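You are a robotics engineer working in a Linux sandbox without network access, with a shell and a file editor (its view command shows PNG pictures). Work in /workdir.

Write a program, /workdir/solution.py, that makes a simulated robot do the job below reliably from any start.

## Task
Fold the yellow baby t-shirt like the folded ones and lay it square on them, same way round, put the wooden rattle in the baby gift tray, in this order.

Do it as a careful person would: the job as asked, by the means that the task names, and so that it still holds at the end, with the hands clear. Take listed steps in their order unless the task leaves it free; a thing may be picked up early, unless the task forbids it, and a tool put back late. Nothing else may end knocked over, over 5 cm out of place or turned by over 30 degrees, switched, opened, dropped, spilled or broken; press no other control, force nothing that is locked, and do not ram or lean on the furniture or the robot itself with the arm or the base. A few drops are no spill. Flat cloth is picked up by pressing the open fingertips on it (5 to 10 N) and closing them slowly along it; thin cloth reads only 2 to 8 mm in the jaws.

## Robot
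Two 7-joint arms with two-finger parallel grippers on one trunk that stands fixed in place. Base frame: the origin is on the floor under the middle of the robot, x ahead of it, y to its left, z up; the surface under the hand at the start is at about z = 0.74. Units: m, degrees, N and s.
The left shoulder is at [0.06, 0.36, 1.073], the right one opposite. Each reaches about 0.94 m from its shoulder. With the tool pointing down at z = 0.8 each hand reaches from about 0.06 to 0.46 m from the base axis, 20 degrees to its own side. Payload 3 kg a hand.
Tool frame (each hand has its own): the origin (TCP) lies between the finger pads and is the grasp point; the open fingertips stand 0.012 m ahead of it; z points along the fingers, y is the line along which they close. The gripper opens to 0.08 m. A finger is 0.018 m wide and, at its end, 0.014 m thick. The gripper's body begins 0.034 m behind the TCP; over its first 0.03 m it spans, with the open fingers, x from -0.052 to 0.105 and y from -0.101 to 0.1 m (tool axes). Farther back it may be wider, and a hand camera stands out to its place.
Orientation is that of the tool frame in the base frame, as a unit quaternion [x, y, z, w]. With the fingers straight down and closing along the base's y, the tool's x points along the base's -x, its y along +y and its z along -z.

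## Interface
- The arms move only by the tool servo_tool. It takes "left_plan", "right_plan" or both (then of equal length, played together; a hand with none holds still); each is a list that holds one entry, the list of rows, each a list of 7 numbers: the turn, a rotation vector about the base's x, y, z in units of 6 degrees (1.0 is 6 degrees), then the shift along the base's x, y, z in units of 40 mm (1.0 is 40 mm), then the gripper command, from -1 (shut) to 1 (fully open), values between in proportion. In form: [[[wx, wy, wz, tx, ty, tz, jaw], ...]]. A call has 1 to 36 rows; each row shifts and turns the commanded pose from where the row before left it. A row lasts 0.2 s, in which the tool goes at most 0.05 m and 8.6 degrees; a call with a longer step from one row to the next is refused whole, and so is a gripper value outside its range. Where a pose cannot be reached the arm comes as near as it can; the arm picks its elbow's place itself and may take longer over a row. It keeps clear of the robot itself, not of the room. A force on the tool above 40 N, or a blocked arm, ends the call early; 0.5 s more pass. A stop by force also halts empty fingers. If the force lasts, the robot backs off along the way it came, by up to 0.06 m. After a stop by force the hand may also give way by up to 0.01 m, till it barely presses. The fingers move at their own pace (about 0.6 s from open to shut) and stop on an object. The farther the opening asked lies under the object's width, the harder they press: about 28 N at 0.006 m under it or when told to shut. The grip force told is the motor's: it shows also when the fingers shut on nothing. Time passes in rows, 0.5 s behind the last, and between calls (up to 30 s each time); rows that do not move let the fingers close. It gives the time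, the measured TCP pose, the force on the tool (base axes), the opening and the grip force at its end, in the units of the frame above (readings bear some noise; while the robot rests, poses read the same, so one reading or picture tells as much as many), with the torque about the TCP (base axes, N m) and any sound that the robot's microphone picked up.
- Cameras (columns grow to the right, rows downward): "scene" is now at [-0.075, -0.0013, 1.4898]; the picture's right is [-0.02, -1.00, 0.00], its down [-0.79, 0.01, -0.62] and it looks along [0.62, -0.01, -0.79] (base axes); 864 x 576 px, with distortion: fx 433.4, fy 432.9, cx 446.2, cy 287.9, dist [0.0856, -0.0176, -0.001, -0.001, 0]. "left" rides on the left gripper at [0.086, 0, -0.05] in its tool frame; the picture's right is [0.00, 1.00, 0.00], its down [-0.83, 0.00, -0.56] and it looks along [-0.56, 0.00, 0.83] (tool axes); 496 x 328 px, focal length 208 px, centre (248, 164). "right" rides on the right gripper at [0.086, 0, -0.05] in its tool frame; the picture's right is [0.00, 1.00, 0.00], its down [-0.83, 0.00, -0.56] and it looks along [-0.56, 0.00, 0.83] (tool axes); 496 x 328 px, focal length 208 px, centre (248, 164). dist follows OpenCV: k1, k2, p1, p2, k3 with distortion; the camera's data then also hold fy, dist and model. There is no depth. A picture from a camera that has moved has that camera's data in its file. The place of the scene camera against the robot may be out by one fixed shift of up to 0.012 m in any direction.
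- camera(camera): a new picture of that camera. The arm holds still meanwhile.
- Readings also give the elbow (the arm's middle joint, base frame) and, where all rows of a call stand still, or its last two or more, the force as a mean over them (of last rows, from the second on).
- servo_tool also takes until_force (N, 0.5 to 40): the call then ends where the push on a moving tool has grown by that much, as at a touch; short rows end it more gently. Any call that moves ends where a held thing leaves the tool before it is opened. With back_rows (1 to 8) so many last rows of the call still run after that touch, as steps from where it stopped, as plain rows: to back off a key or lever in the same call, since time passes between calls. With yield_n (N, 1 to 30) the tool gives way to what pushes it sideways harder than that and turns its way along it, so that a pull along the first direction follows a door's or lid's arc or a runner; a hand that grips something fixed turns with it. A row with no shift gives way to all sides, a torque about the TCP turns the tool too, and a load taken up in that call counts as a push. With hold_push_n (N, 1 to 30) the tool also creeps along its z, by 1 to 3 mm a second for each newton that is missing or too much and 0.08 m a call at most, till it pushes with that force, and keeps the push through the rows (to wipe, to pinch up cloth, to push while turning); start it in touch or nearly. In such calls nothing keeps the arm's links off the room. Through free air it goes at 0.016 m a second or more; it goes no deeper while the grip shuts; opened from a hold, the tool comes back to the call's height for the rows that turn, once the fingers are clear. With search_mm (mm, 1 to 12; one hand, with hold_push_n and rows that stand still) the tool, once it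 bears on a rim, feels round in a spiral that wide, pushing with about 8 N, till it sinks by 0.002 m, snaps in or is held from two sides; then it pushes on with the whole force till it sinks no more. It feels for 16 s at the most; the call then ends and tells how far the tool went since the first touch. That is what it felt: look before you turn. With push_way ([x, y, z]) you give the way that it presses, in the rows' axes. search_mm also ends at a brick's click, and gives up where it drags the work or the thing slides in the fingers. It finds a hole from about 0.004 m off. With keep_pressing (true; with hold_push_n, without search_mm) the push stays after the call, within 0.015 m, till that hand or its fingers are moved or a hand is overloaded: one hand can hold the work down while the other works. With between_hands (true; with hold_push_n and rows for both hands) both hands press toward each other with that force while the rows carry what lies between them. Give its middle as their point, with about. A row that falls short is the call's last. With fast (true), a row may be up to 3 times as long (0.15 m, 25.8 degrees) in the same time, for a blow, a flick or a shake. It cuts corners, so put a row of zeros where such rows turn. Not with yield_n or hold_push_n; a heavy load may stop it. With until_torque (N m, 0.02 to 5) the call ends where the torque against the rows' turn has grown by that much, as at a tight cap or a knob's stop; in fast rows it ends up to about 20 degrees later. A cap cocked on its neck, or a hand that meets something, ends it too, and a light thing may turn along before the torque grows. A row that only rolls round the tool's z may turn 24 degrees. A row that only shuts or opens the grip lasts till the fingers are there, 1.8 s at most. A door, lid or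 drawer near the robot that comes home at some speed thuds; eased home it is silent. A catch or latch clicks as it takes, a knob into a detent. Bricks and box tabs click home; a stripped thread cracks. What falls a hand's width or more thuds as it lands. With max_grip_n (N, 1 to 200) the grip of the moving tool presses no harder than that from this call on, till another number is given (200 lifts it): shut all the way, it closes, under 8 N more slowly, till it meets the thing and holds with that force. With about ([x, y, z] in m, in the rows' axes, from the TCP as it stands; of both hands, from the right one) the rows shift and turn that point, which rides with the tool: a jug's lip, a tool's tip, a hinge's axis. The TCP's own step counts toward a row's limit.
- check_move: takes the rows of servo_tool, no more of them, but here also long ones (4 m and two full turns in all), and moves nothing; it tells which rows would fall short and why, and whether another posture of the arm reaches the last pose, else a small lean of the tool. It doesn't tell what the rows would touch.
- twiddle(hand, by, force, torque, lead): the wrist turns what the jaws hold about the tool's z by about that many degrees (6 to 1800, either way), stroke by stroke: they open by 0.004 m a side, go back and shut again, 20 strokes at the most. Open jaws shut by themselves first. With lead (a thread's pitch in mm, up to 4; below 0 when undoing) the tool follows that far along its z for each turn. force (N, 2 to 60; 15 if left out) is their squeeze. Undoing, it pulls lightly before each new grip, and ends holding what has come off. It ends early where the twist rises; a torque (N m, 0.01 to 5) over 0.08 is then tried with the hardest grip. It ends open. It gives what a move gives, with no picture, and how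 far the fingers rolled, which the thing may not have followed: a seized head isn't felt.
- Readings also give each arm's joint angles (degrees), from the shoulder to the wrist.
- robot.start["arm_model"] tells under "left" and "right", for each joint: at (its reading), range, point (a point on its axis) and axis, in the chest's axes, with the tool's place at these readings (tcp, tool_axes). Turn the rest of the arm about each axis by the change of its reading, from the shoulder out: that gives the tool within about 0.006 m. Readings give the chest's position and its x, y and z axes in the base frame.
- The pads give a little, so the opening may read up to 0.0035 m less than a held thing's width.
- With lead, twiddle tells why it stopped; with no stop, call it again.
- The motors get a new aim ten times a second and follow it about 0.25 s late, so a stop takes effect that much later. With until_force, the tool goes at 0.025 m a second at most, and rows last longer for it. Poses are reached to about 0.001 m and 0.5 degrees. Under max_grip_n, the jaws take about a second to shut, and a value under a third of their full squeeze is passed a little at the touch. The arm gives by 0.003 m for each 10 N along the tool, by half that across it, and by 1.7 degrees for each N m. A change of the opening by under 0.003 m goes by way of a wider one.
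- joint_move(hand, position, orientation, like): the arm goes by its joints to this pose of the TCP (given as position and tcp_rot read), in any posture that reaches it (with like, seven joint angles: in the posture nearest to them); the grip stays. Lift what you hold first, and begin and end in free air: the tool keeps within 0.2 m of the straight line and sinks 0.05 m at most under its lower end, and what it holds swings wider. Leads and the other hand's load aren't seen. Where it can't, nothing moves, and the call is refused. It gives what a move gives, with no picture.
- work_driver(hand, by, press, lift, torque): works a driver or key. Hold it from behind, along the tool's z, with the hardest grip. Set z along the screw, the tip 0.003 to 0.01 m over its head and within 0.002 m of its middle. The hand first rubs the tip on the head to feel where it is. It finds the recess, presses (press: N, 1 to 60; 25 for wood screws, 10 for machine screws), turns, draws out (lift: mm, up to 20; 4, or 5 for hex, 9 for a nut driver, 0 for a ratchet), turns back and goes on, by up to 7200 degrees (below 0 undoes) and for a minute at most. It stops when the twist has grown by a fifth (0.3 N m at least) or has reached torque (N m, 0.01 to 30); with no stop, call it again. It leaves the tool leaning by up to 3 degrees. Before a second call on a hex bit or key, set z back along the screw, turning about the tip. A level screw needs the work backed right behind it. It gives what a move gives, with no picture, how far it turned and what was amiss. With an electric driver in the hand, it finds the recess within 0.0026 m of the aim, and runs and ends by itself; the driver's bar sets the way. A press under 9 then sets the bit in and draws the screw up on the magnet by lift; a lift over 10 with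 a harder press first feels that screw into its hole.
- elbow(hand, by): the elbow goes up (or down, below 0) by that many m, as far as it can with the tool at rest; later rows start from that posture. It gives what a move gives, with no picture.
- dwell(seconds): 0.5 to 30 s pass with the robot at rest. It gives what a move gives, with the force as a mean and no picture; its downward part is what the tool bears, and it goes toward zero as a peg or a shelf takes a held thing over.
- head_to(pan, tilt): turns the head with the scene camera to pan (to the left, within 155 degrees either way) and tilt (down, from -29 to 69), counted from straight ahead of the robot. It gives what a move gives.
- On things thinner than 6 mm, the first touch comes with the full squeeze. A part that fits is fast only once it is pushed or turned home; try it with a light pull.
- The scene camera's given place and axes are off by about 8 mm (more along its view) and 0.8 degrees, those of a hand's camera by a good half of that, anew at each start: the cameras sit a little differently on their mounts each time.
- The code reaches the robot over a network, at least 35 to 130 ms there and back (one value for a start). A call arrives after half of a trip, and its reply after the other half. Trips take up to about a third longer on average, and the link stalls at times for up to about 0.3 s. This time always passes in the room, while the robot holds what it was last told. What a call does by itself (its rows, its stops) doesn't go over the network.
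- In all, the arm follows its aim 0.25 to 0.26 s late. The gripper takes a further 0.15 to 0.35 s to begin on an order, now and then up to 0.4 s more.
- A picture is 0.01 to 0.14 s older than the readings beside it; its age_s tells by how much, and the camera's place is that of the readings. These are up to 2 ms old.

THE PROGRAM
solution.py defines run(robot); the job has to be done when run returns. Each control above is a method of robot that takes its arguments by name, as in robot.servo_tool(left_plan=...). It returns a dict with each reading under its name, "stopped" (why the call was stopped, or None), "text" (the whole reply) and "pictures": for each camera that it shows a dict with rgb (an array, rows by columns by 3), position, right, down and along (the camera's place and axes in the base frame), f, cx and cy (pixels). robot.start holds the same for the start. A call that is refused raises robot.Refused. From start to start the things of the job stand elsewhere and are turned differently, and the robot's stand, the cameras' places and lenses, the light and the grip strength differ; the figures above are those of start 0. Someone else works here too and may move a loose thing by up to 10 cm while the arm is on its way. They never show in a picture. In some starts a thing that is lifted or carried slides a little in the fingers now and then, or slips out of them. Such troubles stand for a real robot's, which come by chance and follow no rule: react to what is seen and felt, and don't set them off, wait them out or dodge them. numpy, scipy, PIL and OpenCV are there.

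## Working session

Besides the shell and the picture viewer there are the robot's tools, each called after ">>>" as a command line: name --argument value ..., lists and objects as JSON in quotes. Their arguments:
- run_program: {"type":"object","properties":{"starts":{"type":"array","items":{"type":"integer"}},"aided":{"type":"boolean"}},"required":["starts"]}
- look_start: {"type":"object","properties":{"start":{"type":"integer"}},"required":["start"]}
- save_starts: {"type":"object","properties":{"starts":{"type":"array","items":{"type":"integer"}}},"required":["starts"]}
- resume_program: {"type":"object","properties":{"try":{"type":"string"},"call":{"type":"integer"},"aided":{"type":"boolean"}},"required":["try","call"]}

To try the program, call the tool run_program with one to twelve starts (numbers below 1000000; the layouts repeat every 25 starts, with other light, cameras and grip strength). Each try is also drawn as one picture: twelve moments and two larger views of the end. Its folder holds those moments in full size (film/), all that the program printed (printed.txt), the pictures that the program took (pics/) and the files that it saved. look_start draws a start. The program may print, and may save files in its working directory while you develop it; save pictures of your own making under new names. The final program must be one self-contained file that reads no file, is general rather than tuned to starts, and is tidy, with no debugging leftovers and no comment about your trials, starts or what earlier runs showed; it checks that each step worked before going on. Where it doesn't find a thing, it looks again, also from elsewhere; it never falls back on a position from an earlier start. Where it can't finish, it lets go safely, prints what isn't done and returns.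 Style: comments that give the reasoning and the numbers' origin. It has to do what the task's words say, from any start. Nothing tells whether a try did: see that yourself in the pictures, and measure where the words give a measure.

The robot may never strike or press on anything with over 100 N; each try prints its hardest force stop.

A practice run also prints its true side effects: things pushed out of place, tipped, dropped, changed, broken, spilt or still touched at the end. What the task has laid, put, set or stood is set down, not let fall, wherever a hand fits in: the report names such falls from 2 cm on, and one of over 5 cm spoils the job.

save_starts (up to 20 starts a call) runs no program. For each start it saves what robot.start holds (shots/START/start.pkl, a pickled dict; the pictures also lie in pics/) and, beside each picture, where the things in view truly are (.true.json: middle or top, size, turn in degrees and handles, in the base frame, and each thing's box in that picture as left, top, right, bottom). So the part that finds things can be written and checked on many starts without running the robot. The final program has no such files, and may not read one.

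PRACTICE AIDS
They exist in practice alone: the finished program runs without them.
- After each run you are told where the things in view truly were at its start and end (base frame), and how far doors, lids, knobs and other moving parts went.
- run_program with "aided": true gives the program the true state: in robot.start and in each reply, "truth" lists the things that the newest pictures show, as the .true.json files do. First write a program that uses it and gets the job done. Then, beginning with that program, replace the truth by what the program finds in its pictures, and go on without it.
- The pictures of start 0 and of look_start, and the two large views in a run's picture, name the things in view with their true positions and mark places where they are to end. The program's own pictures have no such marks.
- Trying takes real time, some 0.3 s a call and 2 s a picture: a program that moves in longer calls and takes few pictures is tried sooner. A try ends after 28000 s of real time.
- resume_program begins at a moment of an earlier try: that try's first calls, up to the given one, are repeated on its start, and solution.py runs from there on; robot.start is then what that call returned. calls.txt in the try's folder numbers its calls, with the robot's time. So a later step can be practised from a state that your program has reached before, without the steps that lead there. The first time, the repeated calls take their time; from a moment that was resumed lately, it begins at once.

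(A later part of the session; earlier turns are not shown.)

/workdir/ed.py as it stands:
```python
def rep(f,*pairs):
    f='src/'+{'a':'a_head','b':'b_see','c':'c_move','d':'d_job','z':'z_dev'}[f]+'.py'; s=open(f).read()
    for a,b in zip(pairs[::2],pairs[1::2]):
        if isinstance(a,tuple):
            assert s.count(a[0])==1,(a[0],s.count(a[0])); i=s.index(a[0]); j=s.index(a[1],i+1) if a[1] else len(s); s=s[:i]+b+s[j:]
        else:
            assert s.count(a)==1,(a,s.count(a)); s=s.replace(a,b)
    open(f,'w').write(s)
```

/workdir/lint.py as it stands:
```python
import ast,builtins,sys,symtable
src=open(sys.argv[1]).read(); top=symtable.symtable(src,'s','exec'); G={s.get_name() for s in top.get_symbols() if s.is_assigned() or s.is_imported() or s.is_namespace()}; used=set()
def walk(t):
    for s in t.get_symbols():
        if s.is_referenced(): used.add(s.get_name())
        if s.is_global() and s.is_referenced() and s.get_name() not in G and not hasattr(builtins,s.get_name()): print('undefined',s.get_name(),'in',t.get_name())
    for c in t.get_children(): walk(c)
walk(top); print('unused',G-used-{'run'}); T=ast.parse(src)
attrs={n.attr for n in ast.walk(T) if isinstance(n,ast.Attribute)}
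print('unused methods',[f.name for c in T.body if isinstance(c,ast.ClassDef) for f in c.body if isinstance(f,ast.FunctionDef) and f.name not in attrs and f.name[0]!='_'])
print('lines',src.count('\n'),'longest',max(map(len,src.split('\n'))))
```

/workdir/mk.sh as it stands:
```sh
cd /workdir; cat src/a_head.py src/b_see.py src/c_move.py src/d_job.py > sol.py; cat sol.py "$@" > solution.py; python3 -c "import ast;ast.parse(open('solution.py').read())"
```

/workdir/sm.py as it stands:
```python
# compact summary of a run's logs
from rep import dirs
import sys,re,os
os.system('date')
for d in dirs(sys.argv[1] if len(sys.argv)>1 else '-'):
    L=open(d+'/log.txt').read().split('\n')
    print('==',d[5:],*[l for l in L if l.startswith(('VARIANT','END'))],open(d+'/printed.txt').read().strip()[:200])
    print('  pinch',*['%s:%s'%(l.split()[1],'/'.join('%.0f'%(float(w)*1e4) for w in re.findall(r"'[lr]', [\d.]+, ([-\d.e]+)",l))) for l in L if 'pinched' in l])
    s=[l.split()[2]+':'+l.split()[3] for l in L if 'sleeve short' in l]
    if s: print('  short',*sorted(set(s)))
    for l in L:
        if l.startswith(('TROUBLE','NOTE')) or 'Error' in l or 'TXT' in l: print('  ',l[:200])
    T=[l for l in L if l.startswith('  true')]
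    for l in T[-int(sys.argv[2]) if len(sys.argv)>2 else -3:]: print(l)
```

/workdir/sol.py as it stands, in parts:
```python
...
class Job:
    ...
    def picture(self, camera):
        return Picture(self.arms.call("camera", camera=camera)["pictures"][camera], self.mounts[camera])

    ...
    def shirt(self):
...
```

```bash
cd /workdir && python3 sm.py 042 1; python3 t14.py 042; python3 m2.py 042 380
```

```text
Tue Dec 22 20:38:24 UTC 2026
== 042_start55 END 155 real 1025 
  pinch 33:21/37 48:29/42 68:54 79:42 95:31 108:65/60 129:74/77
  short 58:-1 63:-1
  true 140 (60,39,52) (61,-31,50) (34,-3,60) (27,-47,55) (85,-16,48) top 0.082 0.26
== 042_start56 END 157 real 1047 
  pinch 33:49/42 48:65/34 73:62 84:38 94:44 108:37/43 131:65/72
  short 58:1 63:-1 68:-1 89:1
  true 141 (61,42,47) (47,-57,59) (14,-5,62) (5,-27,60) (82,-30,47) top 0.082 0.27
== 042_start81 END 156 real 1060 
  pinch 33:48/45 48:52/40 68:50 79:41 89:26 102:45/37 130:82/89
  short 58:-1 63:-1
  true 141 (52,48,63) (56,-24,51) (23,-28,62) (16,-33,56) (79,-5,47) top 0.08 0.26
== 042_start100 END 155 real 1050 
  pinch 33:44/44 48:45/46 73:58 83:43 93:20 106:50/34 129:54/76
  short 58:1 63:-1 68:-1
  true 140 (65,51,56) (53,-46,59) (43,6,54) (29,-16,53) (88,-9,47) top 0.079 0.29
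== 042_start1004 END 166 real 1093 
  pinch 33:42/40 48:41/33 73:65 83:41 93:65 103:26 116:47/56 139:90/54
  short 58:1 63:-1 68:-1 88:1
  true 150 (62,63,53) (55,-23,53) (18,16,73) (-1,6,53) (80,32,47) top 0.086 0.23
== 042_start2005 END 154 real 1086 
  pinch 33:38/45 49:37/29 74:70 85:29 98:51/32 128:84/72
  short 59:1 64:-1 69:-1
  true 139 (37,53,57) (42,-79,60) (-2,-8,65) (19,-24,55) (79,3,48) top 0.081 0.28
== 042_start3006 END 147 real 998 
  pinch 33:43/42 48:31/41 73:42 84:39 98:33/38 121:53/66
  short 58:1 63:-1 68:-1 79:1
  true 132 (73,36,55) (65,-52,53) (4,30,64) (7,-25,62) (79,-32,47) top 0.082 0.27
== 042_start4013 END 164 real 1158 
  pinch 33:42/40 48:34/18 74:53 85:36 95:37 108:33/56 138:84/68
  short 58:1 63:-1 68:-1 90:1
  true 149 (56,42,55) (62,-53,55) (5,-7,61) (0,-14,57) (80,-2,49) top 0.081 0.27
== 042_start50029 END 170 real 1135 
  pinch 33:40/39 48:39/27 76:54 86:34 96:56 106:39 120:36/67 143:47/81
  short 58:1 66:-1 91:1
  true 154 (69,56,54) (70,-51,54) (3,3,64) (-9,19,52) (74,-19,50) top 0.084 0.25
== 042_start60030 END 163 real 1160 
  pinch 33:39/37 48:52/33 75:60 85:40 95:28 108:57/43 137:85/84
  short 58:1 64:-1 69:-1 90:1
  true 147 (53,73,53) (67,-40,50) (-3,-28,57) (1,-9,57) (71,-26,52) top 0.08 0.27
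== 042_start700031 END 157 real 1066 
  pinch 33:47/43 48:43/33 74:52 85:40 95:47 108:52/60 131:67/77
  short 58:1 63:-1 68:-1 90:1
  true 141 (43,46,51) (52,-28,56) (15,-11,65) (12,-42,64) (85,-22,53) top 0.084 0.24
== 042_start800038 END 158 real 1025 
  pinch 33:42/42 48:43/26 74:60 85:42 96:39 109:38/62 132:75/92
  short 58:1 63:-1 80:1
  true 143 (62,24,53) (70,-24,54) (-10,-15,67) (-5,-7,50) (70,-31,60) top 0.084 0.24
55 58 O 0.97/0/0/A906 | 63 O 0.97/0/0/A903 | 73 1 0.93/18/11/A690 | 84 1 0.93/0/0/A661 | 100 S 0.90/0/0/A444 | 116 P 0.93/0/0/A227 | 140 ST 0.89/0/0/A232 d[-0. -0.] a-2 un0
56 58 O 0.95/0/0/A889 | 63 O 0.97/0/0/A908 | 68 O 0.97/0/0/A908 | 78 1 0.94/9/4/A680 | 89 1 0.95/0/0/A675 | 99 S 0.94/0/0/A463 | 116 P 0.96/0/0/A239 | 141 ST 0.96/0/0/A256 d[-3. -8.] a-4 un0
81 58 O 0.96/0/0/A894 | 63 O 0.96/0/0/A891 | 73 1 0.94/16/10/A691 | 84 1 0.94/0/0/A667 | 94 S 0.93/0/0/A460 | 110 P 0.96/0/0/A240 | 141 ST 0.94/0/0/A248 d[-6.  6.] a5 un0
00 58 O 0.95/0/0/A889 | 63 O 0.97/0/0/A918 | 68 O 0.98/0/0/A912 | 78 1 0.95/11/6/A695 | 88 1 0.96/0/0/A686 | 98 S 0.98/0/0/A495 | 114 P 0.98/0/0/A254 | 140 ST 0.99/1/0/A275 d[ 1. 10.] a1 un0
04 58 O 0.94/0/0/A888 | 63 O 0.97/0/0/A909 | 68 O 0.97/0/0/A906 | 78 1 0.87/9/5/A640 | 88 1 0.88/0/0/A625 | 98 S 0.80/5/2/A408 | 108 S 0.80/1/0/A397 | 124 P 0.89/0/0/A220 | 150 ST 0.82/1/0/A213 d[-2. 11.] a-4 un0
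05 59 O 0.95/0/0/A897 | 64 O 0.97/0/0/A908 | 69 O 0.98/0/0/A917 | 79 1 0.95/4/1/A681 | 90 S 0.94/4/1/A474 | 106 P 0.96/2/0/A244 | 139 ST 0.95/5/0/A265 d[-12.  -1.] a-7 un0
06 58 O 0.96/0/0/A911 | 63 O 0.98/0/0/A926 | 68 O 0.98/0/0/A931 | 78 1 0.96/0/0/A681 | 89 S 0.97/0/0/A482 | 106 P 0.98/0/0/A249 | 132 ST 0.98/0/0/A256 d[-1. -8.] a-7 un0
13 58 O 0.96/0/0/A907 | 63 O 0.97/0/0/A916 | 68 O 0.97/0/0/A915 | 79 1 0.88/18/12/A655 | 90 1 0.90/0/0/A638 | 100 S 0.89/0/0/A438 | 116 P 0.94/0/0/A233 | 149 ST 0.98/0/0/A256 d[-5.  2.] a3 un0
29 58 O 0.95/0/0/A892 | 66 O 0.97/0/0/A907 | 71 O 0.97/0/0/A914 | 81 1 0.93/5/2/A670 | 91 1 0.92/0/0/A655 | 101 S 0.94/10/5/A481 | 111 S 0.91/0/0/A447 | 128 P 0.96/0/0/A242 | 154 ST 0.92/0/0/A237 d[-4.  1.] a-1 un0
30 58 O 0.94/0/0/A879 | 63 O 0.94/0/0/A885 | 69 O 0.95/0/0/A892 | 80 1 0.88/21/13/A662 | 90 1 0.89/0/0/A630 | 100 S 0.96/0/0/A477 | 116 P 0.97/1/0/A253 | 147 ST 0.96/0/0/A249 d[-12.   2.] a5 un0
31 58 O 0.93/0/0/A869 | 63 O 0.95/0/0/A884 | 68 O 0.95/0/0/A882 | 79 1 0.88/10/5/A645 | 90 1 0.91/0/0/A645 | 100 S 0.86/0/0/A425 | 116 P 0.91/0/0/A223 | 141 ST 0.85/0/0/A227 d[-3. -3.] a-4 un0
38 58 O 0.95/0/0/A887 | 63 O 0.97/0/0/A903 | 68 O 0.97/0/0/A902 | 79 1 0.91/0/0/A646 | 90 S 0.94/7/3/A481 | 101 S 0.90/0/0/A449 | 117 P 0.95/0/0/A240 | 143 ST 0.90/0/0/A227 d[-7. -7.] a-1 un0
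```

View /workdir/v/c.jpg

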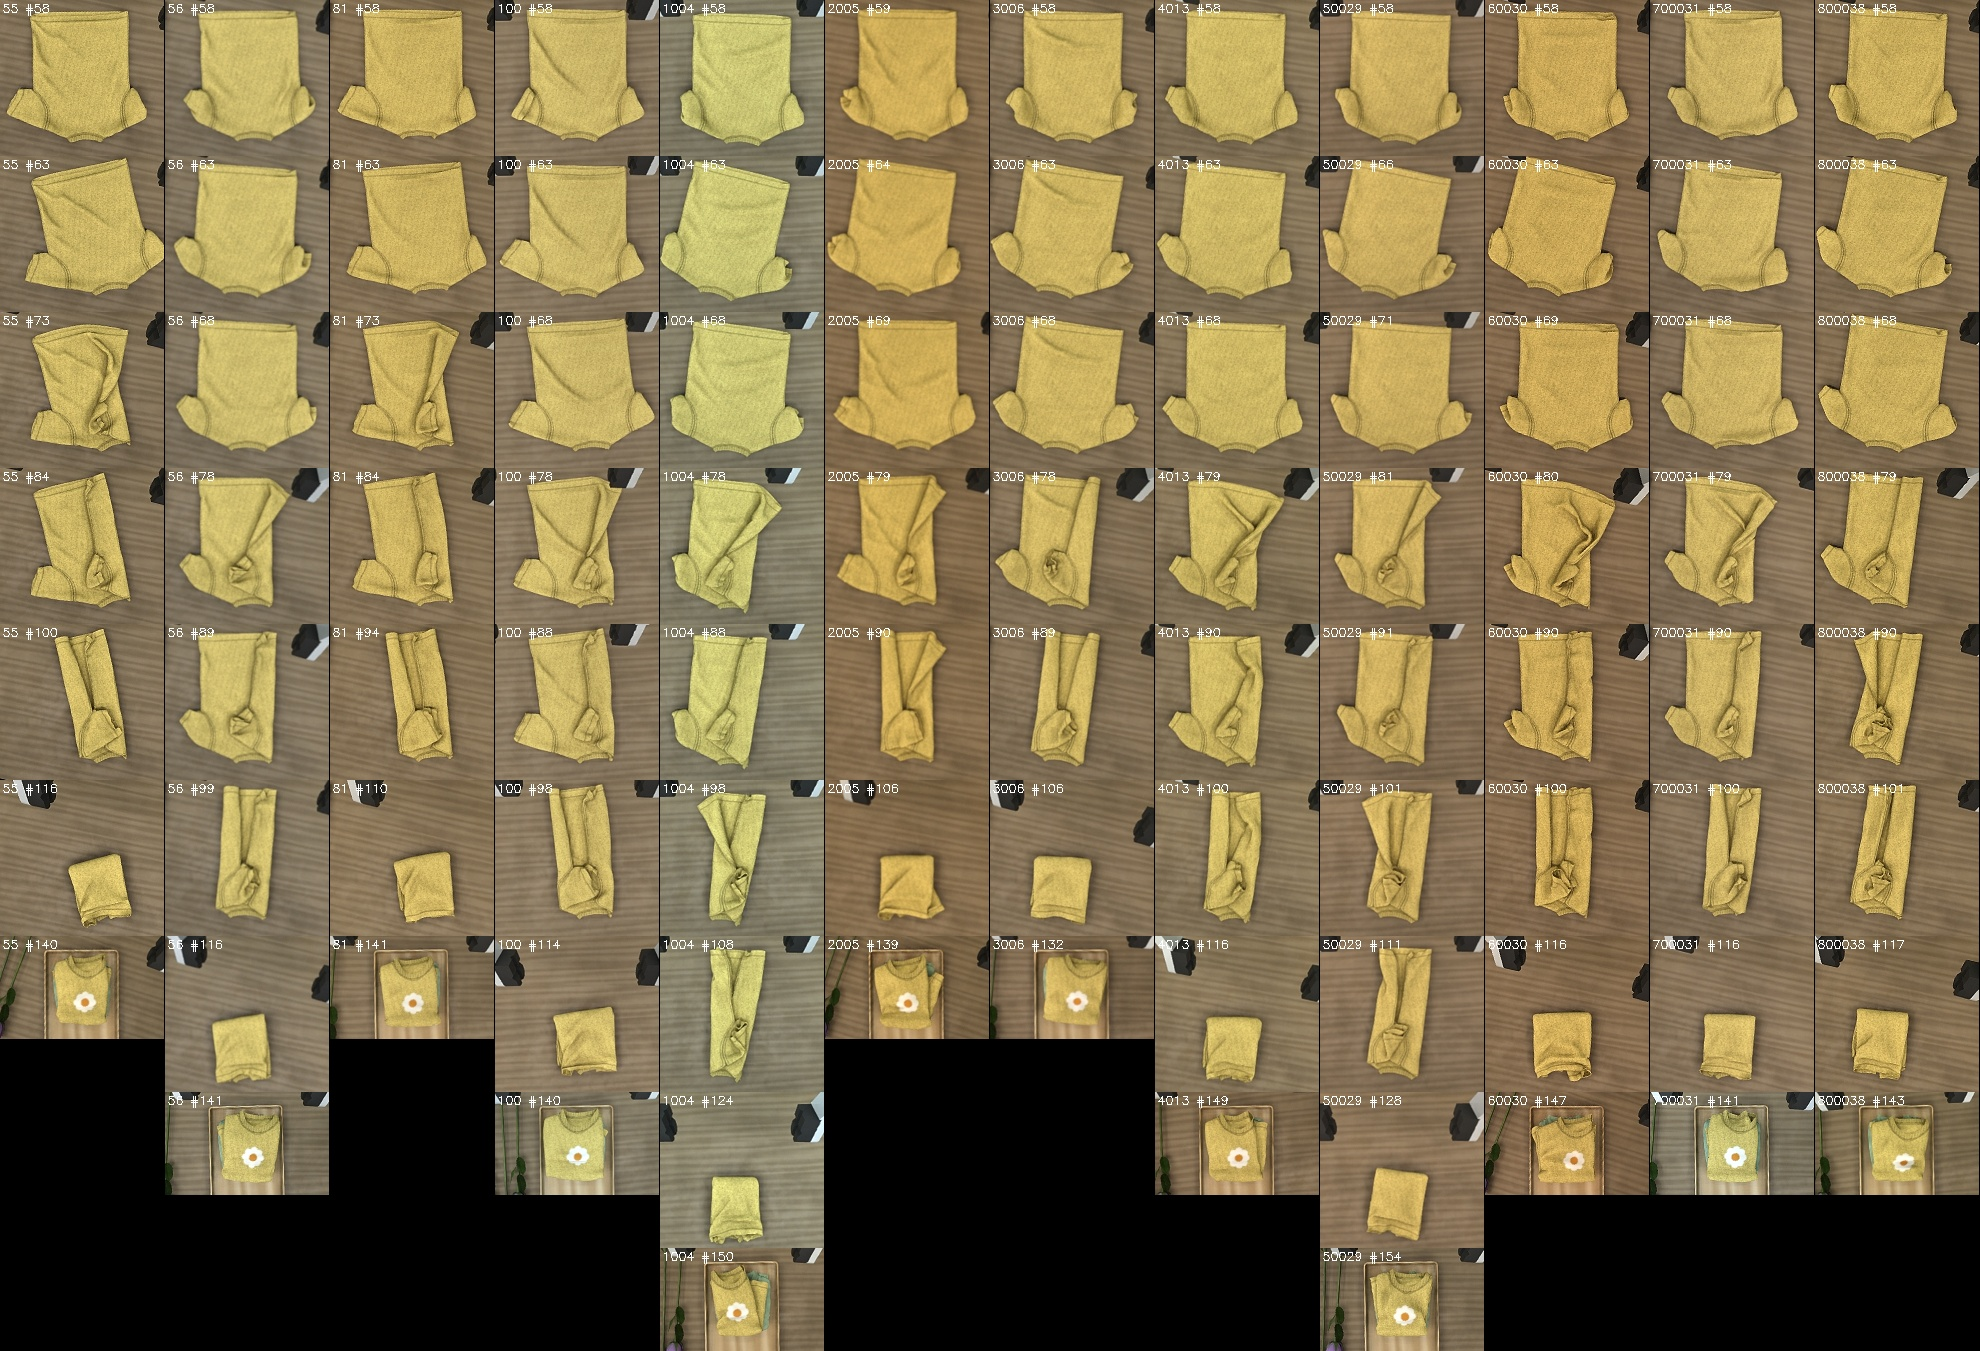

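```bash
cd /workdir && cat > p.py <<'E'
from ed import rep
rep('d',('        # Hanging, each sleeve flops','        self.sweep(self.bench, half, (-0.025, 0.335)'),'''        # Drawn up aslant, the sleeves droop towards the robot, so they will not end up under the shirt.
        self.sweep(self.bench, half, (0.0, 0.18), (-0.035, 0.26), (-0.035, 0.38), step=0.03)
''')
E
python3 p.py; cat > x.py <<'E'
TRIES = 2
_sw = Job.sweep
def sweep(self, frame, half, *st, **k):
    _sw(self, frame, half, *st, **k)
    if st[-1] == (-0.035, 0.38):
        _STK.append('hang'); self.picture('scene'); _STK.pop()
Job.sweep = sweep
E
bash mk.sh src/z_dev.py x.py && python3 lint.py sol.py; grep -n "turn_over" runs/042_start55/log.txt | head -20 | cut -c1-260; grep bench runs/042*/log.txt | cut -c1-100; python3 m6.py 042 380 - 35 1
```

```text
unused set()
unused methods []
lines 1135 longest 136
32:> 42 turn_over F(0.765,-0.214,-168.1)
33:   . 43 t 76.6 turn_over/pinch | l [ 0.389 -0.046  0.925] F[0.6, -0.5, -0.3] w0.0397 g0.1 q[31, 6, 20, 140, 2, 24, -30] | r [ 0.44  -0.515  0.924] F[0.5, 0.6, -0.9] w0.0399 g0.1 q[-6, -10, -18, 155, -2, 32, -123]
34:   . 44 t 78.9 turn_over/pinch | l [ 0.421 -0.168  0.861] F[0.7, 0.9, 0.3] w0.0411 g0.2 q[41, 30, 14, 116, -12, 26, -15] | r [ 0.468 -0.396  0.862] F[0.0, 0.4, -1.0] w0.0399 g0.1 q[4, 1, -9, 156, 3, 20, -110]
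35:   . 46 t 80.8 turn_over/pinch | l [ 0.421 -0.167  0.775] F[-0.1, 0.6, 0.0] w0.0411 g0.0 q[44, 40, 10, 113, -16, 18, -12] | r [ 0.469 -0.397  0.775] F[0.0, 1.1, -0.9] w0.0399 g0.1 q[-1, 19, -1, 153, 14, 5, -119]
36:   . 47 t 82.4 turn_over/pinch | l [ 0.421 -0.166  0.763] F[0.0, 0.1, 0.4] w0.041 g0.0 q[44, 42, 10, 112, -16, 17, -12] | r [ 0.47  -0.396  0.763] F[-1.1, 0.1, -0.1] w0.0399 g0.1 q[-4, 21, 1, 152, 15, 4, -119]
37:   . 48 t 87.0 turn_over/pinch | l [ 0.422 -0.169  0.755] F[1.0, -0.3, 8.1] w0.0029 g8.9 q[44, 43, 10, 111, -16, 16, -12] | r [ 0.472 -0.396  0.754] F[-0.2, -0.1, 7.1] w0.0042 g8.5 q[-4, 23, 2, 152, 15, 2, -119]
39:   . 49 t 88.1 turn_over | l [ 0.432 -0.164  0.796] F[0.1, -0.2, -1.4] w0.0026 g8.5 q[38, 38, 15, 112, -13, 22, -17] | r [ 0.479 -0.392  0.795] F[-0.2, 0.8, -0.3] w0.0037 g5.5 q[5, 15, -8, 151, 9, 14, -113]
40:   . 50 t 92.8 turn_over | l [ 0.668 -0.114  1.121] F[-0.3, 0.3, 0.0] w0.0026 g7.9 q[25, 38, 19, 60, -6, 72, -37] | r [ 0.725 -0.346  1.121] F[-0.2, 1.7, -0.7] w0.0037 g5.3 q[7, 20, -7, 84, 2, 76, -104]
41:   . 51 t 95.9 turn_over | l [ 0.283 -0.21   1.119] F[-1.0, -1.3, -0.8] w0.0026 g8.3 q[38, 5, 32, 109, -1, 57, -7] | r [ 0.34  -0.439  1.121] F[0.7, 0.8, -0.2] w0.0037 g5.4 q[1, -52, -13, 154, -11, 77, -108]
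42:   . 52 t 100.2 turn_over | l [ 0.623 -0.124  0.764] F[-0.6, -0.6, -0.6] w0.0026 g8.5 q[26, 57, 17, 82, -14, 35, -31] | r [ 0.675 -0.356  0.765] F[0.1, 0.5, 0.3] w0.0037 g5.8 q[8, 40, -8, 110, 10, 30, -110]
43:   . 53 t 101.8 turn_over | l [ 0.623 -0.123  0.764] F[0.5, -0.4, -0.6] w0.0197 g0.1 q[26, 57, 17, 82, -14, 35, -31] | r [ 0.675 -0.357  0.764] F[-0.7, 1.0, -0.6] w0.0196 g0.0 q[8, 40, -8, 110, 10, 30, -110]
44:   . 54 t 103.2 turn_over | l [ 0.663 -0.116  0.762] F[-1.0, 0.2, 0.6] w0.0197 g0.0 q[25, 62, 17, 72, -13, 41, -35] | r [ 0.72  -0.347  0.76 ] F[0.5, -0.7, 0.1] w0.0196 g0.0 q[8, 46, -8, 99, 9, 35, -108]
45:   . 55 t 104.5 turn_over | l [ 0.65  -0.12   0.898] F[-0.5, -0.3, -0.6] w0.0197 g0.1 q[23, 47, 20, 79, -11, 49, -33] | r [ 0.703 -0.352  0.9  ] F[-0.2, -0.2, -0.6] w0.0196 g0.0 q[10, 28, -10, 106, 7, 46, -107]
46:   . 56 t 109.4 turn_over/see_shirt | l [0.45  0.5   1.042] F[0.1, -0.3, 0.3] w0.0795 g0.1 q[-25, -21, 5, 146, 2, 55, -22]
47:   . 57 t 113.2 turn_over/see_shirt | r [ 0.59  -0.273  1.051] F[0.7, -0.2, -0.2] w0.0802 g0.0 q[29, 23, -26, 91, 11, 102, 1]
runs/042_start100/log.txt:  bench F(0.345,-0.180,0.0) F(0.345,-0.180,0.0) stack F(0.536,0.195,-1.7) 
runs/042_start1004/log.txt:  bench F(0.340,-0.190,0.0) F(0.340,-0.190,0.0) stack F(0.530,0.183,2.6) 
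runs/042_start2005/log.txt:  bench F(0.346,-0.314,13.5) F(0.346,-0.314,13.5) stack F(0.522,0.121,19.
runs/042_start3006/log.txt:  bench F(0.347,-0.319,15.0) F(0.357,-0.358,15.0) stack F(0.518,0.085,3.1
runs/042_start4013/log.txt:  bench F(0.343,-0.300,12.0) F(0.349,-0.329,12.0) stack F(0.478,0.098,-2.
runs/042_start50029/log.txt:  bench F(0.340,-0.190,0.0) F(0.340,-0.190,0.0) stack F(0.529,0.182,3.1)
runs/042_start55/log.txt:  bench F(0.346,-0.314,13.5) F(0.346,-0.314,13.5) stack F(0.522,0.121,19.9)
runs/042_start56/log.txt:  bench F(0.347,-0.319,15.0) F(0.357,-0.358,15.0) stack F(0.517,0.085,2.9) 
runs/042_start60030/log.txt:  bench F(0.346,-0.314,13.5) F(0.346,-0.314,13.5) stack F(0.521,0.120,19
runs/042_start700031/log.txt:  bench F(0.347,-0.319,15.0) F(0.357,-0.358,15.0) stack F(0.516,0.085,3
runs/042_start800038/log.txt:  bench F(0.344,-0.305,13.5) F(0.351,-0.334,13.5) stack F(0.478,0.098,-
runs/042_start81/log.txt:  bench F(0.347,-0.319,15.0) F(0.353,-0.344,15.0) stack F(0.517,0.084,2.9) 
```

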